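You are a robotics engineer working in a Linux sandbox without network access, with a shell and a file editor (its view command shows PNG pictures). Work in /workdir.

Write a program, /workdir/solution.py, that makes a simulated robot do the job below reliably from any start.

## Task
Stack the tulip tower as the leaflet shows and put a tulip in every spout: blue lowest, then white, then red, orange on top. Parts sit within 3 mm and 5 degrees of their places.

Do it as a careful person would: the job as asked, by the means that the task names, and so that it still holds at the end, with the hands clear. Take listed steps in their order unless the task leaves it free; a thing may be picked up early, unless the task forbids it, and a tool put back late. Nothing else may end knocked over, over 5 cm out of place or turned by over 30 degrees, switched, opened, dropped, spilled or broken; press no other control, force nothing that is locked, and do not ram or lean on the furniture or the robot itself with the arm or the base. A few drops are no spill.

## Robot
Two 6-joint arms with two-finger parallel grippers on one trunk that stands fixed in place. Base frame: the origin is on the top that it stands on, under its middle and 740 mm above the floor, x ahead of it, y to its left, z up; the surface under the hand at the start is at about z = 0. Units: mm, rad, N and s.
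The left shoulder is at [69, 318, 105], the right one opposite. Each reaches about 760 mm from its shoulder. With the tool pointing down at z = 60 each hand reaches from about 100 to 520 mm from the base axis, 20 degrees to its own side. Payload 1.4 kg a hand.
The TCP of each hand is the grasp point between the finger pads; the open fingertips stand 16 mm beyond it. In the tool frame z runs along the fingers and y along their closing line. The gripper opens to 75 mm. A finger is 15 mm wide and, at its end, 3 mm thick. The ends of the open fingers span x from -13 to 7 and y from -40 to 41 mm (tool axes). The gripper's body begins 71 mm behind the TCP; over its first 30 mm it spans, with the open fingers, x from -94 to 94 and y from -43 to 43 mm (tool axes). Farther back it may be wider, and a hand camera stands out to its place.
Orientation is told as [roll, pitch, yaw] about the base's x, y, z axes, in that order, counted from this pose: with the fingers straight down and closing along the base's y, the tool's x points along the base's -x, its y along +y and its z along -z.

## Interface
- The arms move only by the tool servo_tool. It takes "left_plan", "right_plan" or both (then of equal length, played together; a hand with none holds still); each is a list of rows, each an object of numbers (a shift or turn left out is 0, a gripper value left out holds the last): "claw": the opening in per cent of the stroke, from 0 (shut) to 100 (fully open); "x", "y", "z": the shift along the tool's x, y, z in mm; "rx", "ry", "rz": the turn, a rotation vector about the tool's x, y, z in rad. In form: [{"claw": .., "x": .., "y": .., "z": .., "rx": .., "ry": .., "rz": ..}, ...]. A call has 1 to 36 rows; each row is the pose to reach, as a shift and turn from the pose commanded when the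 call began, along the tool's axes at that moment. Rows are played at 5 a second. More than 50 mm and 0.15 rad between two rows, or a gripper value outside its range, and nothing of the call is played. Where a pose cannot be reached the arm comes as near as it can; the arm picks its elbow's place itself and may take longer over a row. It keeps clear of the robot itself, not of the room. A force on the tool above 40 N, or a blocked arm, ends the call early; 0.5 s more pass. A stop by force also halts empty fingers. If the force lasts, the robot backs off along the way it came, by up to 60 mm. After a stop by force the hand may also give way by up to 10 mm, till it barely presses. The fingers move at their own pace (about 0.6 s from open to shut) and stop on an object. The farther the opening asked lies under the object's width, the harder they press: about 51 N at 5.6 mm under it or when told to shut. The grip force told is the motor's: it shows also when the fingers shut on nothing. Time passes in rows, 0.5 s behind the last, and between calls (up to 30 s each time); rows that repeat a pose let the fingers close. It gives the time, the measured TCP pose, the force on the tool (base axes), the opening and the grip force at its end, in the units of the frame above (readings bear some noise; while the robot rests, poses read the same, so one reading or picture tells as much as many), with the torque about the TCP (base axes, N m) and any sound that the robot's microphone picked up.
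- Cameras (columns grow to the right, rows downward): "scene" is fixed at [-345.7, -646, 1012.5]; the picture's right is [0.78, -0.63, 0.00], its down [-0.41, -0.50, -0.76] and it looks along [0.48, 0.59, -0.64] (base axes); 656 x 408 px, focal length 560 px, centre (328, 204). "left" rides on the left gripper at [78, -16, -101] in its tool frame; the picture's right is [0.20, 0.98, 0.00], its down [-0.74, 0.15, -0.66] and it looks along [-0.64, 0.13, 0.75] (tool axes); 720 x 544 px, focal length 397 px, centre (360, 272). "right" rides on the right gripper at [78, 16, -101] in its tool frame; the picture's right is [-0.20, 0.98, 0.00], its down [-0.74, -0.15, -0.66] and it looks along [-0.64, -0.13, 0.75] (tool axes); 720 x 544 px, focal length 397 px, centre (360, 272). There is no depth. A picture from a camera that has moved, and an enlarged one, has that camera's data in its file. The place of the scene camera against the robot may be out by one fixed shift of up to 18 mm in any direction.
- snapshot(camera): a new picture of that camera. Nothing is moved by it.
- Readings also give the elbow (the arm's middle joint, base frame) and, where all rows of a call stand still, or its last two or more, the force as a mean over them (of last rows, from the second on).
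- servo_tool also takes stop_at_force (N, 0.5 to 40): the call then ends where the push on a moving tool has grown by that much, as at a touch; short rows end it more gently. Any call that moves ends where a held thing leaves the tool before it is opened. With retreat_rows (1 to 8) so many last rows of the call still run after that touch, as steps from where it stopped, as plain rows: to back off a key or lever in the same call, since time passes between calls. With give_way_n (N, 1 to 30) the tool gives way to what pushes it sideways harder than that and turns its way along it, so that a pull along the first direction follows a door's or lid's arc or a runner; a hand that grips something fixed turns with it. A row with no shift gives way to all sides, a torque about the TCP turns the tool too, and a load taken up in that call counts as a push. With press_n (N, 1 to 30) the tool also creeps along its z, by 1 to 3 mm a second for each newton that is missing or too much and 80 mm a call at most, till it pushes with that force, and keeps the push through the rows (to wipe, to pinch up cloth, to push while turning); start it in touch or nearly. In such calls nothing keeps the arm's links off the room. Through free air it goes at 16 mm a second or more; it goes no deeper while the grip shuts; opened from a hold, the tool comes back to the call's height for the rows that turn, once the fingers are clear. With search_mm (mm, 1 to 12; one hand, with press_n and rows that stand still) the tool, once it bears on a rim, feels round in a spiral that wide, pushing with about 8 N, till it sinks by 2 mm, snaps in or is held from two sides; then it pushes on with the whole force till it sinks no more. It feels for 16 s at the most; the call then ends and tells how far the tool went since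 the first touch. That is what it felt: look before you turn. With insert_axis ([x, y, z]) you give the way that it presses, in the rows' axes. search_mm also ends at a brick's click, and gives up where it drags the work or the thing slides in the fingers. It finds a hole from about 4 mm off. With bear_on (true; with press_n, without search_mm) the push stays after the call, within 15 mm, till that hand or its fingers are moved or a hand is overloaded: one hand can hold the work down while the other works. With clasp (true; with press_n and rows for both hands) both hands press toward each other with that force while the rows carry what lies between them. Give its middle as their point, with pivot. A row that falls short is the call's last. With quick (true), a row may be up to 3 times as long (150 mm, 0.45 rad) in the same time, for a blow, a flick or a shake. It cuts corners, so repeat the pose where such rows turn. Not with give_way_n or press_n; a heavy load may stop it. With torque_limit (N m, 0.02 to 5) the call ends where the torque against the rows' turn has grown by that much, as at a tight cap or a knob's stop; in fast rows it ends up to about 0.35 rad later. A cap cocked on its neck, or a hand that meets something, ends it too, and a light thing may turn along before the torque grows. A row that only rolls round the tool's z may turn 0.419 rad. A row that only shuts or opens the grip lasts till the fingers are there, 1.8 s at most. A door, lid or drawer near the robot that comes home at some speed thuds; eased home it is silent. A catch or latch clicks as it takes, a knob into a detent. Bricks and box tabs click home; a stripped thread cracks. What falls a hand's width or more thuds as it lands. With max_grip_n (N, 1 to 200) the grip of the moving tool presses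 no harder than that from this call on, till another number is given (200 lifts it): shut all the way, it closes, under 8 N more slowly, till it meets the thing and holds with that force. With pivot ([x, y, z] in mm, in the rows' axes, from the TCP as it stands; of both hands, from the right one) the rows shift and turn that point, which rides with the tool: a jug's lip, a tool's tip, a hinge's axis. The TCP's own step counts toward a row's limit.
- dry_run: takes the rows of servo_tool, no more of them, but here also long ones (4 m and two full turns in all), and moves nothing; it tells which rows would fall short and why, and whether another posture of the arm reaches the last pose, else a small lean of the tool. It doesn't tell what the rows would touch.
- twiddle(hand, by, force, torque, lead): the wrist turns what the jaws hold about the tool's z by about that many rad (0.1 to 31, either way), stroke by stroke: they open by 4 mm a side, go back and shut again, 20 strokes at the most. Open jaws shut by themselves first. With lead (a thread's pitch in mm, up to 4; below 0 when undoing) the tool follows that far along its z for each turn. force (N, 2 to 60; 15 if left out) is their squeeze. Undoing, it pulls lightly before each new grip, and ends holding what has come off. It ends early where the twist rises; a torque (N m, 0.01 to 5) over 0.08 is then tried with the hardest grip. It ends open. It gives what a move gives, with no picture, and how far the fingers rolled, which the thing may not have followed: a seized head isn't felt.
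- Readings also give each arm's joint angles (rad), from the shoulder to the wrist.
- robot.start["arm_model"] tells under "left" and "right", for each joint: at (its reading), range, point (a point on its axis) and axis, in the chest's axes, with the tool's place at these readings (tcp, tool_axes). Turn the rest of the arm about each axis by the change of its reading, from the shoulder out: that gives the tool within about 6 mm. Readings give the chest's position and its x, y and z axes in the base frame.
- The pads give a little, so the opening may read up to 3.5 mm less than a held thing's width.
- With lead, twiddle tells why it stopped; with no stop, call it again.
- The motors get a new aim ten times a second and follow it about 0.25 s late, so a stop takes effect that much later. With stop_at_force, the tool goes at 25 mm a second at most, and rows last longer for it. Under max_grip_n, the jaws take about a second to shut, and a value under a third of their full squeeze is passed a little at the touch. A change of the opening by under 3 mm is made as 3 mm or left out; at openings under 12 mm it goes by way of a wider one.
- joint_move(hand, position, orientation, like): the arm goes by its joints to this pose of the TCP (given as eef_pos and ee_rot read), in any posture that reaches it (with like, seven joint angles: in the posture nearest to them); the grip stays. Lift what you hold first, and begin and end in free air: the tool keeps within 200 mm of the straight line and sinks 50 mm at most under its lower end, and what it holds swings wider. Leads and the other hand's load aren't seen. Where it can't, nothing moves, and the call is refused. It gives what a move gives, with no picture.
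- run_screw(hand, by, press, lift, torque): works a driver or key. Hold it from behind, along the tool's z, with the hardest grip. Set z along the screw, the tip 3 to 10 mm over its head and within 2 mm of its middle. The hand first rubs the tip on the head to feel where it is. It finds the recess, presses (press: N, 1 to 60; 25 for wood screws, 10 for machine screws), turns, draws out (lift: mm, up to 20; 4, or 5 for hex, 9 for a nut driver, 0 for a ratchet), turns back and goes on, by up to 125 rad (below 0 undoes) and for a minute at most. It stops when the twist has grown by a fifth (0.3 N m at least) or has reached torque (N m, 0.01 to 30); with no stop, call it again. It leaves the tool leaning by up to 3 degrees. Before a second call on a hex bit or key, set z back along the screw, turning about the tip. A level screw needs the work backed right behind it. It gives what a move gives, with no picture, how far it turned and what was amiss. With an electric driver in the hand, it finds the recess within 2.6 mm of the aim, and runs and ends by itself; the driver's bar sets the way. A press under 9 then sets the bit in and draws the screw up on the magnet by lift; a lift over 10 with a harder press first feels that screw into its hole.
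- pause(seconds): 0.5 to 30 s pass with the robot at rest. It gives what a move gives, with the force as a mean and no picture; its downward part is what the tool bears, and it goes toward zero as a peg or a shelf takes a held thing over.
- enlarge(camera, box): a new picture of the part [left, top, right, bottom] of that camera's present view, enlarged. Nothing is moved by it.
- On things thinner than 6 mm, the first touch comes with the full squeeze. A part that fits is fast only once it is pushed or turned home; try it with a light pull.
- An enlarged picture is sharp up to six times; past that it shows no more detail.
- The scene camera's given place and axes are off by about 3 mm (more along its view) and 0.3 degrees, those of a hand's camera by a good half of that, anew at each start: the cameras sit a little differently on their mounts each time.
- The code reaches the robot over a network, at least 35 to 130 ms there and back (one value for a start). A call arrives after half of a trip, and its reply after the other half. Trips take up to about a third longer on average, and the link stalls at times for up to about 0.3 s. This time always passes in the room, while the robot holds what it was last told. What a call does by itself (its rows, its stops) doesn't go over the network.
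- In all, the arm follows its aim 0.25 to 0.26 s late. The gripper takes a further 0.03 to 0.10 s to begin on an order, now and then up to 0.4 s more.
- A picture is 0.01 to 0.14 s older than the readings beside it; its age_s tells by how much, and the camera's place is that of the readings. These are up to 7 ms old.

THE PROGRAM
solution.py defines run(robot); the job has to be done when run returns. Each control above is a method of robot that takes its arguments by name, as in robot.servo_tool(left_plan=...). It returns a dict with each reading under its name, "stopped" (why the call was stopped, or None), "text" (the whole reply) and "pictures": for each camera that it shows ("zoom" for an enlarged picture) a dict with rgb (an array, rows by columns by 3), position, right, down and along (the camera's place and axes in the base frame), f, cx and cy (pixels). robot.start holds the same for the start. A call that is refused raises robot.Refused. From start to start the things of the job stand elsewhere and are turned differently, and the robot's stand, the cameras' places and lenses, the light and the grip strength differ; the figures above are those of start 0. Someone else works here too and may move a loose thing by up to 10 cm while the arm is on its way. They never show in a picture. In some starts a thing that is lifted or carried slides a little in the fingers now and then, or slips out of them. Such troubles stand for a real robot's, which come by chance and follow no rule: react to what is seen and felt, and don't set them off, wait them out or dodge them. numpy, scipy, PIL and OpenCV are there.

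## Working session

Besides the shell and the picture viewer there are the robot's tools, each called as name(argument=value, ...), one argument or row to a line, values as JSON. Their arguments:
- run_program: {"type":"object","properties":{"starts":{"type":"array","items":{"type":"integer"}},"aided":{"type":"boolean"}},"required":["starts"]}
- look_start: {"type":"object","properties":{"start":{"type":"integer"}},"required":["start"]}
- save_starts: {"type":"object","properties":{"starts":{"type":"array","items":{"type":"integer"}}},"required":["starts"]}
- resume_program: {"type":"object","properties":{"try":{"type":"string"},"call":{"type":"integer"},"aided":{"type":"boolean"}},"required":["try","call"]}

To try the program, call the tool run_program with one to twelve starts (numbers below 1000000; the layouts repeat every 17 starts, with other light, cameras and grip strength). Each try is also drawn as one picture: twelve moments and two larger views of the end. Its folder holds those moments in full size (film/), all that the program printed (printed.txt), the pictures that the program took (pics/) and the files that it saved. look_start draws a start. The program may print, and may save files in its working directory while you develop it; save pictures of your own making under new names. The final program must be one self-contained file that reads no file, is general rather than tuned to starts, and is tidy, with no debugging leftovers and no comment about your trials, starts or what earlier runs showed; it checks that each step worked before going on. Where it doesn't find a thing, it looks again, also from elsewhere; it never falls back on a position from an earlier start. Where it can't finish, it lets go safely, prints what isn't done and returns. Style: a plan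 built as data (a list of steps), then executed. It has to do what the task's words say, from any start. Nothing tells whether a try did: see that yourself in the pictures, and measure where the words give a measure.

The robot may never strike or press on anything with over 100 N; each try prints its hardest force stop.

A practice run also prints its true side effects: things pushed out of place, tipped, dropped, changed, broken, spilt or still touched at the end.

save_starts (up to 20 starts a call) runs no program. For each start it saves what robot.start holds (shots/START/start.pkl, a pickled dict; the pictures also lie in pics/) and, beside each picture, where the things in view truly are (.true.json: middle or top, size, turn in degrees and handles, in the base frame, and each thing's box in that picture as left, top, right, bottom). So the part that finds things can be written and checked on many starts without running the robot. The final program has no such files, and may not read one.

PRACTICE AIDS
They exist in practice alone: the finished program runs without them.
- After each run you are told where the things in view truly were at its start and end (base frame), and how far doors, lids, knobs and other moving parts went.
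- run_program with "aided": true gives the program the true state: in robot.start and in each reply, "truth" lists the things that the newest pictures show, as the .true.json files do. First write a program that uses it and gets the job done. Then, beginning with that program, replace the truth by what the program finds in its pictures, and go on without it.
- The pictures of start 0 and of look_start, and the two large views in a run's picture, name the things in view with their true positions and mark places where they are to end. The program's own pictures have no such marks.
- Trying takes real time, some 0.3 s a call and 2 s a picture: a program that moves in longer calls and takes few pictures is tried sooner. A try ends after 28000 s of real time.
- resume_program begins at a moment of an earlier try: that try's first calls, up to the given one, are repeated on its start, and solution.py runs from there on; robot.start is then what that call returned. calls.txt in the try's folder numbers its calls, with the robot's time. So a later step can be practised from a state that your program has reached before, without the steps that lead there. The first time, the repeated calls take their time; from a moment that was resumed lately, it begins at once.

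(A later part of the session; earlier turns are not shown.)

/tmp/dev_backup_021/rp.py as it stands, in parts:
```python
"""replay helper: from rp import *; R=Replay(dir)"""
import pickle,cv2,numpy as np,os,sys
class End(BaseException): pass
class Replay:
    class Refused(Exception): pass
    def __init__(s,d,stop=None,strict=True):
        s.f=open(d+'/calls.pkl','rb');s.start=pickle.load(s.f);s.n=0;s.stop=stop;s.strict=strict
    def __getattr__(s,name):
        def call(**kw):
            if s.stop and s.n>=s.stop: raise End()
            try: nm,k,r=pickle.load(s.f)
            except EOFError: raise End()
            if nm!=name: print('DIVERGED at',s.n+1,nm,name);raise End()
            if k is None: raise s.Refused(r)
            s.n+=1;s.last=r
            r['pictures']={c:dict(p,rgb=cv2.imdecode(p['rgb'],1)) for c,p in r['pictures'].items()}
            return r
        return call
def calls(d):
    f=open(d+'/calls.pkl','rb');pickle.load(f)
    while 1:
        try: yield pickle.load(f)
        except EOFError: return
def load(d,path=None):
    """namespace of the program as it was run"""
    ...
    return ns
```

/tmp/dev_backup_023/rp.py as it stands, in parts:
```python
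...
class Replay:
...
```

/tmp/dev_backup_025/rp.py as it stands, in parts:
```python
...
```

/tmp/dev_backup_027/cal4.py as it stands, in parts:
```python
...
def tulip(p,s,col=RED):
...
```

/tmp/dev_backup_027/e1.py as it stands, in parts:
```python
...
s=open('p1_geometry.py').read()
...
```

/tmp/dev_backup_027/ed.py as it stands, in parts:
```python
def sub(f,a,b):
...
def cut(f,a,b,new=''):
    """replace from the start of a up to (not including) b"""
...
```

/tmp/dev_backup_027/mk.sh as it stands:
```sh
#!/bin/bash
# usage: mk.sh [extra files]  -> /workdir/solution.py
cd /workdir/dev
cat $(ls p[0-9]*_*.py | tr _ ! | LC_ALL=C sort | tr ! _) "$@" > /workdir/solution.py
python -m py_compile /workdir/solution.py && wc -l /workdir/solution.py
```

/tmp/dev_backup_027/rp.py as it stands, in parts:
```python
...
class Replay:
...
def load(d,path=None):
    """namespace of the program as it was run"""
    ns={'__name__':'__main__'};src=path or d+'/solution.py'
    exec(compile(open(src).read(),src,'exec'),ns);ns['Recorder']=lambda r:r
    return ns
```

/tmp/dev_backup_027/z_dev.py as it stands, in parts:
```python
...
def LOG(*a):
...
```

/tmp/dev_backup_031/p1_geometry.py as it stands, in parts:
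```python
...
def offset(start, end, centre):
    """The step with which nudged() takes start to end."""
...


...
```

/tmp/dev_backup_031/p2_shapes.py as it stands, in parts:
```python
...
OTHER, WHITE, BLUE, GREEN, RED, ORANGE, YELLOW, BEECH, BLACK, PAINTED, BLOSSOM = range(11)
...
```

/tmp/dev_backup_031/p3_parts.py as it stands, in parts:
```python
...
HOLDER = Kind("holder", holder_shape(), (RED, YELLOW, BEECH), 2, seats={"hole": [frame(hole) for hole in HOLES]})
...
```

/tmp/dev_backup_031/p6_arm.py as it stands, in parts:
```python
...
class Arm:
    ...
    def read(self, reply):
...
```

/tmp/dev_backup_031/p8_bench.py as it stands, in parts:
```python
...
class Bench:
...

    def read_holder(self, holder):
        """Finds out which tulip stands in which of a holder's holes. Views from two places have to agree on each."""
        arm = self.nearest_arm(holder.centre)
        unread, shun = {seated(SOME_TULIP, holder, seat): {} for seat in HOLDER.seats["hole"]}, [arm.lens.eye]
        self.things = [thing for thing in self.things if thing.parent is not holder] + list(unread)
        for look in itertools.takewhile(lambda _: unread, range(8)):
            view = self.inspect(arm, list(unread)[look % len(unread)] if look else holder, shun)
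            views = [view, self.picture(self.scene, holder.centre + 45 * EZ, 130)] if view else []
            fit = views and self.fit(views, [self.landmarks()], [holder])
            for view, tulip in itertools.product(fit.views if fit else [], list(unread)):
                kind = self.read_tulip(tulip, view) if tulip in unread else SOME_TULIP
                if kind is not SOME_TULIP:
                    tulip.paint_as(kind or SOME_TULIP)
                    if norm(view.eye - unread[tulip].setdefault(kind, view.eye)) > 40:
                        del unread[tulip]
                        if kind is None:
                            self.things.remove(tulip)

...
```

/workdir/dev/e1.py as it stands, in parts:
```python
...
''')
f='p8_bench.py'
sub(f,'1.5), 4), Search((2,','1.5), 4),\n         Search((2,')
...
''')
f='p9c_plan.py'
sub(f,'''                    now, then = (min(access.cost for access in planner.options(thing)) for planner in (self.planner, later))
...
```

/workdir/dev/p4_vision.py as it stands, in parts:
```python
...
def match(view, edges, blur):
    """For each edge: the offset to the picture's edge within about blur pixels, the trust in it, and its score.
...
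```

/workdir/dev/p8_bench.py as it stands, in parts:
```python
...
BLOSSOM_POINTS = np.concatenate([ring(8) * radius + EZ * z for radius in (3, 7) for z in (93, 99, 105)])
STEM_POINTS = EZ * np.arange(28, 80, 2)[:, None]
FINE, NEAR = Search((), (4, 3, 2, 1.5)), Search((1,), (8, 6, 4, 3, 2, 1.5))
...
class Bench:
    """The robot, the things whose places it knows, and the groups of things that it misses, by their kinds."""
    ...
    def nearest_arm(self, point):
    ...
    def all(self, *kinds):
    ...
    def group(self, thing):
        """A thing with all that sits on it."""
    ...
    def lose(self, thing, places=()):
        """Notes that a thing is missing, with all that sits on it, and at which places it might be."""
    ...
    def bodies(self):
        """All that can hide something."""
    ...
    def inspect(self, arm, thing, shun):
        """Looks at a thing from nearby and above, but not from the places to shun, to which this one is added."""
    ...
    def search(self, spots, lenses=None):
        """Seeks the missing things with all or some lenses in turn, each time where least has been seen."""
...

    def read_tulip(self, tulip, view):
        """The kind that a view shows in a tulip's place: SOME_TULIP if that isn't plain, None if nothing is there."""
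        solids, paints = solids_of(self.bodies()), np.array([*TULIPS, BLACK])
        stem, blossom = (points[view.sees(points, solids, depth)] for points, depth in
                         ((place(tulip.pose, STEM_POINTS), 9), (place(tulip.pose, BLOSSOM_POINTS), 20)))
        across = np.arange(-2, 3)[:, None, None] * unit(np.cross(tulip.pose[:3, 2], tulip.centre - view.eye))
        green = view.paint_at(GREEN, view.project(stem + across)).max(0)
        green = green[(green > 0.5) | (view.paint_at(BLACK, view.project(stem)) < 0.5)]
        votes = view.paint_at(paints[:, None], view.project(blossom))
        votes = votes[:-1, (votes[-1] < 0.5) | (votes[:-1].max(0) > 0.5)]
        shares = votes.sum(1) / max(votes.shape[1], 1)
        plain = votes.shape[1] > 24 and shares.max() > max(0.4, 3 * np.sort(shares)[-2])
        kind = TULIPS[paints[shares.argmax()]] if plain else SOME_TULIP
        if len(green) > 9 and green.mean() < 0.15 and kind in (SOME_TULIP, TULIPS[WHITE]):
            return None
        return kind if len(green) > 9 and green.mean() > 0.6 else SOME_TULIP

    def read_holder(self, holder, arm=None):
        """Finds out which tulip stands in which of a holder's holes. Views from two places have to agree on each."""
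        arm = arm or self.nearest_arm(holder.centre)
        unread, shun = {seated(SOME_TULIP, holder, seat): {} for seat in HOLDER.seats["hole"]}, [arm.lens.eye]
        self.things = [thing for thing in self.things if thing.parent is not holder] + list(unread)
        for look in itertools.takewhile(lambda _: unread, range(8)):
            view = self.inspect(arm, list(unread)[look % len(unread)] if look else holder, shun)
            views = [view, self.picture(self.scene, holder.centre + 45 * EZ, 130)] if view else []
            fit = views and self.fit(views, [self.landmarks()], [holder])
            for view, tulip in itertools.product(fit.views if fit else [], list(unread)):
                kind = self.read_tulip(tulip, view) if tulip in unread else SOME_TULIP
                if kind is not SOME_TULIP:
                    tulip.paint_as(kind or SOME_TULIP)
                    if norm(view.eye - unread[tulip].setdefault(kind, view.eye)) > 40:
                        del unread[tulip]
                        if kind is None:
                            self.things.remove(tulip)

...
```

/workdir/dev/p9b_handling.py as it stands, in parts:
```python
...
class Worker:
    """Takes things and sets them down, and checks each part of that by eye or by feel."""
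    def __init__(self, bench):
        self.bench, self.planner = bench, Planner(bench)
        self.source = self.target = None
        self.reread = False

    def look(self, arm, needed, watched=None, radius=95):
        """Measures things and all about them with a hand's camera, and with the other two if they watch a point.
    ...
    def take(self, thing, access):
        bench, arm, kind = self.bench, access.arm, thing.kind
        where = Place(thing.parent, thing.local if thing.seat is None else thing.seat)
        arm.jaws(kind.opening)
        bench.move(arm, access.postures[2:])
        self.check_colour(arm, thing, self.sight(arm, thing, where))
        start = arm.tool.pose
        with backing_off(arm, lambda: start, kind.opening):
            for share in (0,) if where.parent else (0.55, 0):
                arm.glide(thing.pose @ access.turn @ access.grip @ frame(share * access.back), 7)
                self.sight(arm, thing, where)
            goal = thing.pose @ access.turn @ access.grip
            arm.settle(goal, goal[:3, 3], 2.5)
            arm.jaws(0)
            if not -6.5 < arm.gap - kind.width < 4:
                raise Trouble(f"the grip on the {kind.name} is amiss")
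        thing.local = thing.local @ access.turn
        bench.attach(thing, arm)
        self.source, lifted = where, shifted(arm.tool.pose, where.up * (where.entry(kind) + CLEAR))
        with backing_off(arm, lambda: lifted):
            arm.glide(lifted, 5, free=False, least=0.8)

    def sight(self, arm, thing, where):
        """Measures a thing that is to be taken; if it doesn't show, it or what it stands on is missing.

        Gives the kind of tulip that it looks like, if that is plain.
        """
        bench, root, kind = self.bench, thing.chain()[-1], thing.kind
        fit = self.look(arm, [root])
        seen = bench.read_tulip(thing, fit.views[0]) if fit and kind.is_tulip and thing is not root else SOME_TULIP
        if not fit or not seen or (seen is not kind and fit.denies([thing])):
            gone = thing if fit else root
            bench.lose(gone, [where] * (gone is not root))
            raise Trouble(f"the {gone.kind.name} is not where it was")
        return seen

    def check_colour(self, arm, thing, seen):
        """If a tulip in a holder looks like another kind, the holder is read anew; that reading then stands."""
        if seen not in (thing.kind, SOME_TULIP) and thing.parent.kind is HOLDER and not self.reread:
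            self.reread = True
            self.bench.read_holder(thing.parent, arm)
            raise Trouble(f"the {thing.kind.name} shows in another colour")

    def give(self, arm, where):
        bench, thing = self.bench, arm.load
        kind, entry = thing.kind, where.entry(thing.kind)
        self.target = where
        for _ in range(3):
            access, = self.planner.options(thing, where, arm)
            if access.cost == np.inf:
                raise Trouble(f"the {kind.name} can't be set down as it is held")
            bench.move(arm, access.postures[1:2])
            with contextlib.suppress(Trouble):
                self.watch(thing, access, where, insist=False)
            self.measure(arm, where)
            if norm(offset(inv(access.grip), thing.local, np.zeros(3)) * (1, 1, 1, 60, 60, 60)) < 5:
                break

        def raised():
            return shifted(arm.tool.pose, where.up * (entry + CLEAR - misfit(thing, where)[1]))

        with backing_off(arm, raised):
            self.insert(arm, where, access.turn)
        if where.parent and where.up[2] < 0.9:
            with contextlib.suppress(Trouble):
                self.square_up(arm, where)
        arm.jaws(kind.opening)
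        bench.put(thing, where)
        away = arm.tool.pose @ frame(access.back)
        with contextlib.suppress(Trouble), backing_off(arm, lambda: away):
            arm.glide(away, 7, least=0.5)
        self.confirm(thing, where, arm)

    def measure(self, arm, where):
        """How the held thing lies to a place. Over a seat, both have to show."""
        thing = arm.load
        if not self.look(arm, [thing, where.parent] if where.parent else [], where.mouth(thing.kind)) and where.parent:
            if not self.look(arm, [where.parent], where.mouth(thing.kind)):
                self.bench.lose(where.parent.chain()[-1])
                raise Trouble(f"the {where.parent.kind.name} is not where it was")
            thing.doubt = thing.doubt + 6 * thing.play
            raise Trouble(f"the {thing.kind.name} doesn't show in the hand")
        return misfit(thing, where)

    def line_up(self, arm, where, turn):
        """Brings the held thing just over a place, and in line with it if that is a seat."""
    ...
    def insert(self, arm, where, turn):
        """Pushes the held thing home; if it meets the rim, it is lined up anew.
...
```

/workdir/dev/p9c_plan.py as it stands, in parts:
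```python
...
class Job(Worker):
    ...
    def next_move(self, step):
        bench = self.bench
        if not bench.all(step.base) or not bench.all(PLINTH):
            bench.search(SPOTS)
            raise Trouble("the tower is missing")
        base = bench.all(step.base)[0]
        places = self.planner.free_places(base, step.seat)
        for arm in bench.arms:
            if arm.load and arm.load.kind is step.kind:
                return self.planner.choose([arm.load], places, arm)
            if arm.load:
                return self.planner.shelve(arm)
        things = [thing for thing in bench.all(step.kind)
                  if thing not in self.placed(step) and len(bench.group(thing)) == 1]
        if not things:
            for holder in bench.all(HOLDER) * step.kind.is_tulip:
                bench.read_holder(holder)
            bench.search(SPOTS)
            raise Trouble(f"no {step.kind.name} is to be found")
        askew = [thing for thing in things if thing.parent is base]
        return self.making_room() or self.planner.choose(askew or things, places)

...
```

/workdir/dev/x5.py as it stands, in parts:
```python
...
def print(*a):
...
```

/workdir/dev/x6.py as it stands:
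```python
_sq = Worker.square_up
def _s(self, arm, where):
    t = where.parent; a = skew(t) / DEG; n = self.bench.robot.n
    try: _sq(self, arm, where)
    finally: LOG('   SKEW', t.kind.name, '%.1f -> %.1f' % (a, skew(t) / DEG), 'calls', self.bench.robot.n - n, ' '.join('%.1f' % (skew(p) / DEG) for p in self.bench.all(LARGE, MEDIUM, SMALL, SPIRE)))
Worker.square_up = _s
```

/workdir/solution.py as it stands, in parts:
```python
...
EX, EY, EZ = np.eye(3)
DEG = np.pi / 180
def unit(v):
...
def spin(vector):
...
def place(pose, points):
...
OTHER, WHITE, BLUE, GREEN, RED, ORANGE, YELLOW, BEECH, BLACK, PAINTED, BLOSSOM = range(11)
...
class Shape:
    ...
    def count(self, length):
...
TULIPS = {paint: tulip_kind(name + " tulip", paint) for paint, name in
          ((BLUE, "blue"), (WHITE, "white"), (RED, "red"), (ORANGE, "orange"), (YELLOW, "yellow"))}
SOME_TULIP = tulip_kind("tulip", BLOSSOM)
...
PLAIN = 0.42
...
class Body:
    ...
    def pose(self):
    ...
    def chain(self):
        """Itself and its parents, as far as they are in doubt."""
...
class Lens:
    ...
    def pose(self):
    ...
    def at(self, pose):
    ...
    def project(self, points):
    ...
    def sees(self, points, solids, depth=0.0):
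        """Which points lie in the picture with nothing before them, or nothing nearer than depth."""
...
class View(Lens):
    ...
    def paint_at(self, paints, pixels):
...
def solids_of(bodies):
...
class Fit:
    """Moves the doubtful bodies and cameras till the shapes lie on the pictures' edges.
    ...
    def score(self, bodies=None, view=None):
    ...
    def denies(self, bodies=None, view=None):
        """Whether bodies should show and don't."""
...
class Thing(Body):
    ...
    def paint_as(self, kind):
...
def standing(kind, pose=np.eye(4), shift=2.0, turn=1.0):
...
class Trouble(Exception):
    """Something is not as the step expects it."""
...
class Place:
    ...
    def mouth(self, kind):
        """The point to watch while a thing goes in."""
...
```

View /tmp/m.png

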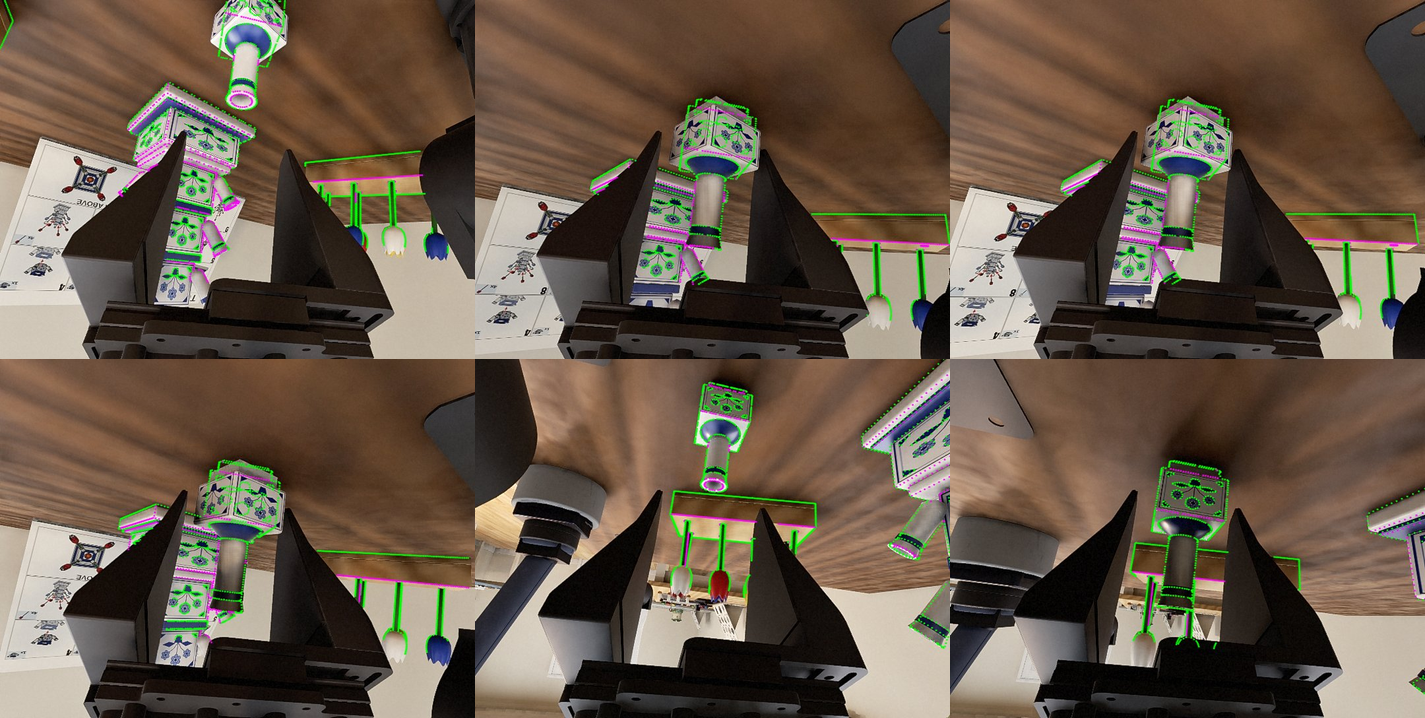

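```bash
cd /workdir/runs; python - <<'E'
import glob,re,numpy as np
S={}
for f in sorted(glob.glob('02[6-9]*/dev.log')+glob.glob('03*/dev.log')):
    L=open(f).read().split('\n')
    for i,l in enumerate(L):
        m=re.match(r'ITEM (spire|large|medium|small)',l)
        if m:
            sc={}
            for x in L[i+1:i+12]:
                if x.startswith(('ITEM','TROUBLE')) or ' s:' in x: break
                q=re.search(r'fit (\d+) .*\| %s:([\d.]+)/(\d+)'%m[1][:5],x)
                if q: sc[q[1]]=(float(q[2]),int(q[3]))
            if len(sc)>=3:
                v=list(sc.values())[:3];S.setdefault(m[1],[]).append([a for a,_ in v])
                if min(a for a,_ in v)<0.54: print(f[:-8],m[1],v)
for k,v in S.items(): print(k,len(v),np.percentile(v,[2,10,50],axis=0).round(2).tolist())
E
sleep 240; tail -n 60 /tmp/hue/032_start257.txt | cut -c1-110
```

```text
026_start14 spire [(0.57, 122), (0.53, 139), (0.5, 193)]
026_start209 spire [(0.57, 49), (0.53, 67), (0.47, 71)]
026_start211 spire [(0.62, 265), (0.6, 322), (0.51, 336)]
027_start216 medium [(0.77, 142), (0.75, 124), (0.24, 204)]
029_start232 spire [(0.68, 88), (0.65, 89), (0.53, 94)]
030_start241 spire [(0.62, 289), (0.6, 290), (0.53, 274)]
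030_start242 small [(0.48, 55), (0.5, 65), (0.58, 61)]
032_start261 spire [(0.5, 88), (0.51, 88), (0.53, 94)]
032_start263 spire [(0.5, 54), (0.46, 68), (0.43, 68)]
032_start263 spire [(0.45, 63), (0.45, 66), (0.43, 68)]
032_start263 spire [(0.55, 37), (0.45, 67), (0.41, 70)]
032_start266 spire [(0.63, 86), (0.61, 89), (0.5, 94)]
032_start270 spire [(0.54, 65), (0.57, 67), (0.52, 75)]
medium 55 [[0.65, 0.66, 0.61], [0.69, 0.69, 0.67], [0.77, 0.76, 0.73]]
small 62 [[0.55, 0.56, 0.56], [0.62, 0.61, 0.59], [0.74, 0.74, 0.71]]
spire 72 [[0.5, 0.45, 0.43], [0.56, 0.56, 0.52], [0.65, 0.65, 0.63]]
large 49 [[0.6, 0.6, 0.59], [0.62, 0.63, 0.64], [0.7, 0.7, 0.7]]
sight 243 blu 183 tul whi 35/35 [0.0, 0.9300000071525574, 0.03999999910593033, 0.0, 0.0]
sight 245 blu 142 tul --- 0/0 [0.0, 0.0, 0.0, 0.0, 0.0]
confirm 283 blu ['whi 47/47', 'whi 48/48', '--- 0/0 [']
sight 289 blu 170 blu blu 48/48 [1.0, 0.0, 0.0, 0.0, 0.0]
sight 291 blu 138 blu blu 47/48 [1.0, 0.0, 0.0, 0.0, 0.0]
confirm 319 blu ['blu 48/48', 'blu 48/48', 'blu 48/48']
sight 324 blu 179 blu blu 47/47 [1.0, 0.0, 0.0, 0.0, 0.0]
sight 326 blu 146 blu blu 48/48 [1.0, 0.0, 0.0, 0.0, 0.0]
confirm 349 blu ['blu 47/47', 'blu 48/48', 'blu 29/30']
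sight 354 blu 192 tul whi 44/44 [0.0, 1.0, 0.0, 0.0, 0.0]
sight 356 blu 155 tul whi 45/45 [0.0, 0.9800000190734863, 0.0, 0.0, 0.019999999552965164]
confirm 379 blu ['whi 43/43', '--- 0/0 [', 'whi 48/48']
sight 384 whi 179 tul whi 40/40 [0.0, 0.9300000071525574, 0.0, 0.0, 0.0]
sight 386 whi 147 tul --- 10/16 [0.0, 0.36000001430511475, 0.2800000011920929, 0.019999999552965164, 0.0]
confirm 414 whi ['whi 48/48', 'whi 48/48', '--- 17/17']
sight 419 whi 161 whi whi 48/48 [0.0, 1.0, 0.0, 0.0, 0.0]
sight 421 whi 130 tul --- 22/48 [0.0, 0.4000000059604645, 0.0, 0.0, 0.0]
confirm 442 whi ['whi 48/48', 'whi 48/48', 'whi 48/48']
sight 447 whi 171 tul --- 20/21 [0.8500000238418579, 0.0, 0.15000000596046448, 0.0, 0.0]
sight 449 whi 136 tul --- 0/0 [0.0, 0.0, 0.0, 0.0, 0.0]
confirm 482 whi ['blu 48/48', 'blu 48/48', '--- 6/6 [']
sight 488 whi 195 tul blu 44/44 [1.0, 0.0, 0.0, 0.0, 0.0]
sight 490 whi 154 tul blu 46/46 [0.9599999785423279, 0.0, 0.03999999910593033, 0.0, 0.0]
confirm 511 whi ['blu 44/44', '--- 5/5 [', 'blu 48/48']
sight 516 red 169 tul --- 18/18 [0.0, 0.0, 0.6600000262260437, 0.11999999731779099, 0.1599999964237213]
sight 518 red 137 tul --- 0/0 [0.0, 0.0, 0.0, 0.0, 0.0]
confirm 544 red ['red 48/48', 'red 48/48', 'red 27/27']
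sight 549 red 152 red red 48/48 [0.0, 0.0, 1.0, 0.0, 0.0]
sight 551 red 125 red red 45/48 [0.0, 0.0, 0.8700000047683716, 0.009999999776482582, 0.0]
confirm 575 red ['red 48/48', 'red 48/48', 'red 48/48']
sight 580 red 163 red red 48/48 [0.0, 0.0, 1.0, 0.0, 0.0]
sight 582 red 131 red red 48/48 [0.0, 0.0, 1.0, 0.0, 0.0]
confirm 643 red ['red 48/48', 'red 42/45', 'red 48/48']
sight 648 red 192 red red 46/46 [0.0, 0.0, 1.0, 0.0, 0.0]
sight 650 red 145 red red 47/47 [0.0, 0.0, 1.0, 0.0, 0.0]
confirm 698 red ['red 45/45', '--- 0/0 [', 'red 48/48']
sight 704 ora 165 ora ora 48/48 [0.0, 0.0, 0.0, 1.0, 0.0]
sight 706 ora 131 tul --- 48/48 [0.0, 0.0, 0.28999999165534973, 0.7099999785423279, 0.0]
confirm 728 ora ['ora 48/48', 'ora 48/48', 'ora 48/48']
```

```bash
cd /workdir/dev; cat > /tmp/e2.py <<'E'
from ed import *
cut('p8_bench.py','    def read_tulip(self, tulip, view):','    def read_holder(','''    def read_blossom(self, tulip, view):
        """The kind whose colour a view shows in the place of a tulip's blossom; SOME_TULIP if that isn't plain."""
        points, paints = place(tulip.pose, BLOSSOM_POINTS), np.array([*TULIPS, BLACK])
        votes = view.paint_at(paints[:, None], view.project(points[view.sees(points, solids_of(self.bodies()), 20)]))
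        votes = votes[:-1, (votes[-1] < 0.5) | (votes[:-1].max(0) > 0.5)]
        shares = votes.sum(1) / max(votes.shape[1], 1)
        plain = votes.shape[1] > 24 and shares.max() > max(0.4, 3 * np.sort(shares)[-2])
        return TULIPS[paints[shares.argmax()]] if plain else SOME_TULIP

    def read_tulip(self, tulip, view):
        """The same if its stem shows too, and None if nothing is there."""
        stem, kind = place(tulip.pose, STEM_POINTS), self.read_blossom(tulip, view)
        stem = stem[view.sees(stem, solids_of(self.bodies()), 9)]
        across = np.arange(-2, 3)[:, None, None] * unit(np.cross(tulip.pose[:3, 2], tulip.centre - view.eye))
        green = view.paint_at(GREEN, view.project(stem + across)).max(0)
        green = green[(green > 0.5) | (view.paint_at(BLACK, view.project(stem)) < 0.5)]
        if len(green) > 9 and green.mean() < 0.15 and kind in (SOME_TULIP, TULIPS[WHITE]):
            return None
        return kind if len(green) > 9 and green.mean() > 0.6 else SOME_TULIP

''')
sub('p8_bench.py','def read_holder(self, holder, arm=None):','def read_holder(self, holder):')
sub('p8_bench.py','arm = arm or self.nearest_arm(holder.centre)','arm = self.nearest_arm(holder.centre)')
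sub('p9b_handling.py','''        self.reread = False
''','''        self.colours, self.reread = [], False
''')
sub('p9b_handling.py','''        self.check_colour(arm, thing, self.sight(arm, thing, where))
''','''        self.colours = []
        self.sight(arm, thing, where)
''')
cut('p9b_handling.py','    def sight(self, arm, thing, where):','    def give(','''    def sight(self, arm, thing, where):
        """Measures a thing that is to be taken; if it doesn't show, it or what it stands on is missing."""
        bench, root, kind = self.bench, thing.chain()[-1], thing.kind
        fit = self.look(arm, [root])
        seen = bench.read_tulip(thing, fit.views[0]) if fit and kind.is_tulip and thing is not root else SOME_TULIP
        if not fit or not seen or (seen is not kind and fit.denies([thing])):
            gone = thing if fit else root
            bench.lose(gone, [where] * (gone is not root))
            raise Trouble(f"the {gone.kind.name} is not where it was")
        if kind.is_tulip:
            self.check_colour(thing, fit.views)
        elif thing is root and thing.local[2, 2] > 0.99 and fit.score([thing]) < 1.4 * PLAIN:
            self.check_turn(thing, fit.views[0])

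    def check_colour(self, tulip, views):
        """Renames a tulip if two views of this move show another colour and none its own, unless it was just reread."""
        self.colours += [self.bench.read_blossom(tulip, view) for view in views]
        for kind in TULIPS.values():
            if self.colours.count(kind) > 1 and tulip.kind not in self.colours and not self.reread:
                tulip.paint_as(kind)
                raise Trouble(f"the tulip shows as the {kind.name}")

    def check_turn(self, thing, view):
        """A square part also fits at a wrong turn, if poorly; so other turns are tried."""
        others = [body for body in self.bench.bodies() if body is not thing]
        twins = [standing(thing.kind, thing.local @ spin(EZ * turn * DEG), 1.5, 10) for turn in (0, 30, 60)]
        scores = [Fit([(view.at(view.pose), [twin])], others, NEAR).score() for twin in twins]
        if max(scores) > scores[0] + 0.07:
            thing.local = twins[np.argmax(scores)].local
            raise Trouble(f"the {thing.kind.name} stands at another turn")

''')
sub('p9b_handling.py','''        if not self.look(arm, [thing, where.parent] if where.parent else [], where.mouth(thing.kind)) and where.parent:
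''','''        fit = self.look(arm, [thing, where.parent] if where.parent else [], where.mouth(thing.kind))
        if where.parent and not fit:
''')
sub('p9b_handling.py','''            raise Trouble(f"the {thing.kind.name} doesn't show in the hand")
''','''            raise Trouble(f"the {thing.kind.name} doesn't show in the hand")
        if where.parent and thing.kind.is_tulip:
            self.check_colour(thing, fit.views)
''')
sub('p9c_plan.py','''                bench.read_holder(holder)
''','''                bench.read_holder(holder)
                self.reread = True
''')
E
PYTHONPATH=. python /tmp/e2.py && ./mk.sh && awk 'length>120' /workdir/solution.py | wc -l; cp /workdir/solution.py /tmp/new_sol.py
cat /tmp/hue/log2; cat /tmp/hue/032_*.txt | awk '$1=="sight"{k=($6=="---")?"unclear":($6==$3?"same":"OTHER");c[k]++} END{for(k in c)print k,c[k]}'; grep -c END /tmp/hue/032_*.txt
```

```text
2311 /workdir/solution.py
0
The tower is stacked, with a tulip in every spout.
Trying again, as the medium tier is not where it was.
The tower is stacked, with a tulip in every spout.
unclear 9
same 38
OTHER 5
/tmp/hue/032_start257.txt:1
/tmp/hue/032_start261.txt:1
/tmp/hue/032_start264.txt:0
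/tmp/hue/032_start266.txt:0
```

```bash
pkill -f "xargs -P2"; pkill -f hue2.py; cd /workdir/dev; cat > hue3.py <<'E'
import sys,os,pickle,time,inspect
sys.path.insert(0,'/workdir/dev')
from rp import *
d=sys.argv[1];tag=os.path.basename(d);os.makedirs('/tmp/hue/'+tag,exist_ok=True);os.chdir('/tmp/hue/'+tag)
src=open('/tmp/new_sol.py').read()
src=src.replace('< 1.4 * PLAIN','< 9').replace('''        if max(scores) > scores[0] + 0.07:
''','''        OUT('turn',thing.kind.name,np.round(scores,2),[round(float(np.degrees(offset(thing.local,t.local,thing.centre)[5]))) for t in twins],'<<<<' * int(max(scores) > scores[0] + 0.07))
        if 0:
''').replace('''        for kind in TULIPS.values():
            if self.colours''','''        OUT('colour',inspect.stack()[1].function,tulip.kind.name[:3],*[k.name[:3] for k in self.colours[-len(views):]])
        for kind in ():
            if self.colours''')
out=open('/tmp/hue/n%s.txt'%tag,'w');R=Replay(d)
ns={'__name__':'__main__','inspect':inspect,'OUT':lambda *a:print(R.n,*a,file=out,flush=True)};exec(src,ns)
try: ns['run'](R)
except End: pass
print('END',R.n,file=out)
E
export OMP_NUM_THREADS=1 OPENBLAS_NUM_THREADS=1
(ls -d /workdir/runs/032_start2{63,61,66,70} | xargs -P2 -n1 python hue3.py > /tmp/hue/log3 2>&1 &); sleep 560; cat /tmp/hue/log3; grep -E "turn|END" /tmp/hue/n032*.txt | cut -d/ -f4-
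```

```text
The tower is stacked, with a tulip in every spout.
Trying again, as the small tier is not where it was.
Trying again, as the grip on the spire is amiss.
Trying again, as the grip on the spire is amiss.
Trying again, as the spire is not where it was.
The tower is stacked, with a tulip in every spout.
n032_start261.txt:89 turn large tier [0.72 0.15 0.17] [0, 29, 66] 
n032_start261.txt:91 turn large tier [0.73 0.18 0.15] [0, 25, 66] 
n032_start261.txt:93 turn large tier [0.74 0.16 0.2 ] [0, 29, 61] 
n032_start261.txt:121 turn medium tier [0.78 0.15 0.17] [0, 20, 65] 
n032_start261.txt:123 turn medium tier [0.77 0.17 0.15] [0, 21, 63] 
n032_start261.txt:125 turn medium tier [0.73 0.2  0.19] [0, 27, 60] 
n032_start261.txt:150 turn small tier [0.77 0.17 0.18] [0, 30, 67] 
n032_start261.txt:152 turn small tier [0.77 0.15 0.18] [0, 26, 61] 
n032_start261.txt:154 turn small tier [0.72 0.23 0.23] [0, 30, 62] 
n032_start261.txt:184 turn spire [0.5  0.36 0.33] [1, 25, 64] 
n032_start261.txt:186 turn spire [0.55 0.38 0.35] [0, 25, 60] 
n032_start261.txt:188 turn spire [0.56 0.36 0.33] [0, 31, 53] 
n032_start261.txt:END 700
n032_start263.txt:89 turn large tier [0.81 0.18 0.2 ] [0, 25, 66] 
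n032_start263.txt:91 turn large tier [0.8  0.17 0.18] [0, 31, 61] 
n032_start263.txt:93 turn large tier [0.74 0.2  0.22] [0, 30, 59] 
n032_start263.txt:123 turn medium tier [0.83 0.16 0.19] [0, 28, 64] 
n032_start263.txt:125 turn medium tier [0.81 0.2  0.21] [0, 25, 63] 
n032_start263.txt:127 turn medium tier [0.79 0.21 0.23] [0, 27, 60] 
n032_start263.txt:158 turn small tier [0.81 0.18 0.18] [0, 23, 63] 
n032_start263.txt:168 turn small tier [0.79 0.2  0.21] [0, 25, 66] 
n032_start263.txt:170 turn small tier [0.76 0.2  0.22] [0, 29, 63] 
n032_start263.txt:172 turn small tier [0.69 0.26 0.27] [0, 29, 62] 
n032_start263.txt:202 turn spire [0.6  0.54 0.77] [-3, 40, 59] <<<<
n032_start263.txt:204 turn spire [0.54 0.51 0.77] [-10, 44, 60] <<<<
n032_start263.txt:206 turn spire [0.49 0.43 0.73] [-13, 33, 59] <<<<
n032_start263.txt:212 turn spire [0.54 0.52 0.75] [-14, 44, 59] <<<<
n032_start263.txt:214 turn spire [0.52 0.51 0.74] [-12, 46, 60] <<<<
n032_start263.txt:216 turn spire [0.46 0.43 0.74] [-6, 36, 60] <<<<
n032_start263.txt:222 turn spire [0.68 0.66 0.8 ] [-20, 56, 60] <<<<
n032_start263.txt:224 turn spire [0.52 0.47 0.75] [-13, 37, 61] <<<<
n032_start263.txt:234 turn spire [0.73 0.47 0.58] [0, 26, 86] 
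n032_start263.txt:236 turn spire [0.7  0.45 0.42] [0, 27, 68] 
n032_start263.txt:238 turn spire [0.62 0.3  0.26] [0, 33, 66] 
n032_start263.txt:END 776
n032_start266.txt:72 turn large tier [0.73 0.14 0.18] [0, 28, 65] 
n032_start266.txt:74 turn large tier [0.72 0.14 0.17] [0, 25, 62] 
n032_start266.txt:76 turn large tier [0.7  0.19 0.2 ] [0, 29, 60] 
n032_start266.txt:111 turn medium tier [0.79 0.17 0.17] [0, 25, 66] 
n032_start266.txt:113 turn medium tier [0.8  0.16 0.18] [0, 26, 63] 
n032_start266.txt:115 turn medium tier [0.72 0.24 0.23] [0, 28, 60] 
n032_start266.txt:144 turn small tier [0.81 0.19 0.17] [0, 25, 63] 
n032_start266.txt:146 turn small tier [0.81 0.2  0.18] [0, 31, 60] 
n032_start266.txt:148 turn small tier [0.76 0.28 0.27] [0, 25, 60] 
n032_start266.txt:174 turn spire [0.67 0.46 0.65] [1, 19, 90] 
n032_start266.txt:176 turn spire [0.63 0.42 0.5 ] [0, 23, 86] 
n032_start266.txt:178 turn spire [0.53 0.32 0.28] [0, 24, 71] 
n032_start270.txt:69 turn large tier [0.57 0.11 0.13] [0, 30, 56] 
n032_start270.txt:71 turn large tier [0.59 0.13 0.13] [0, 25, 63] 
n032_start270.txt:73 turn large tier [0.6  0.16 0.17] [0, 31, 59] 
n032_start270.txt:103 turn medium tier [0.63 0.14 0.14] [0, 26, 62] 
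n032_start270.txt:117 turn medium tier [0.73 0.15 0.15] [0, 22, 66] 
n032_start270.txt:119 turn medium tier [0.74 0.14 0.18] [0, 26, 67] 
n032_start270.txt:121 turn medium tier [0.78 0.19 0.19] [0, 25, 62] 
n032_start270.txt:146 turn small tier [0.73 0.2  0.18] [0, 18, 66] 
n032_start270.txt:148 turn small tier [0.77 0.2  0.19] [0, 27, 58] 
n032_start270.txt:150 turn small tier [0.72 0.26 0.26] [0, 28, 64] 
n032_start270.txt:175 turn spire [0.58 0.39 0.42] [-1, 25, 71] 
n032_start270.txt:177 turn spire [0.59 0.4  0.37] [0, 30, 68] 
n032_start270.txt:179 turn spire [0.57 0.32 0.3 ] [0, 31, 61] 
```

```bash
sleep 120; cat /tmp/hue/n032*.txt | awk '$2=="colour"{for(i=5;i<=NF;i++){k=$3" "(i-4)" "(($i=="tul")?"unclear":($i==$4?"same":"OTHER "$4"->"$i));c[k]++}} END{for(k in c)print k,c[k]}' | sort; cd /workdir/dev; PYTHONPATH=. python - <<'E'
from ed import *
sub('p9b_handling.py',' and fit.score([thing]) < 1.4 * PLAIN:',':')
E
cat > x8.py <<'E'
_stock, _colour = Bench.take_stock, Worker.check_colour
import inspect
CODE = [0]
def _mislabel(self):
    _stock(self)
    code = CODE[0] = int(abs(self.robot.start['pictures']['scene']['position'][0]) * 10)
    if code % 2:
        a, b = ((BLUE, WHITE), (RED, ORANGE))[code // 2 % 2]
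        swap = {TULIPS[a]: TULIPS[b], TULIPS[b]: TULIPS[a]}
        holders = self.all(HOLDER)
        holder = holders[code // 4 % 2] if a == BLUE else self.all(TULIPS[ORANGE])[0].parent
        for t in self.group(holder)[1:]: t.paint_as(swap.get(t.kind, t.kind))
        LOG('INJECT swap', a, b, 'in hand only' * (code // 8 % 2))
def _late(self, tulip, views):
    if not (CODE[0] % 2 and CODE[0] // 8 % 2 and inspect.stack()[1].function == 'sight'):
        _colour(self, tulip, views)
Bench.take_stock, Worker.check_colour = _mislabel, _late
E
./mk.sh z_dev.py x5.py x6.py x8.py
```

```text
measure 1 same 178
measure 1 unclear 18
measure 2 OTHER blu->whi 4
measure 2 same 90
measure 2 unclear 102
measure 3 OTHER ora->whi 3
measure 3 same 31
measure 3 unclear 159
sight 1 same 93
sight 1 unclear 11
2442 /workdir/solution.py
```

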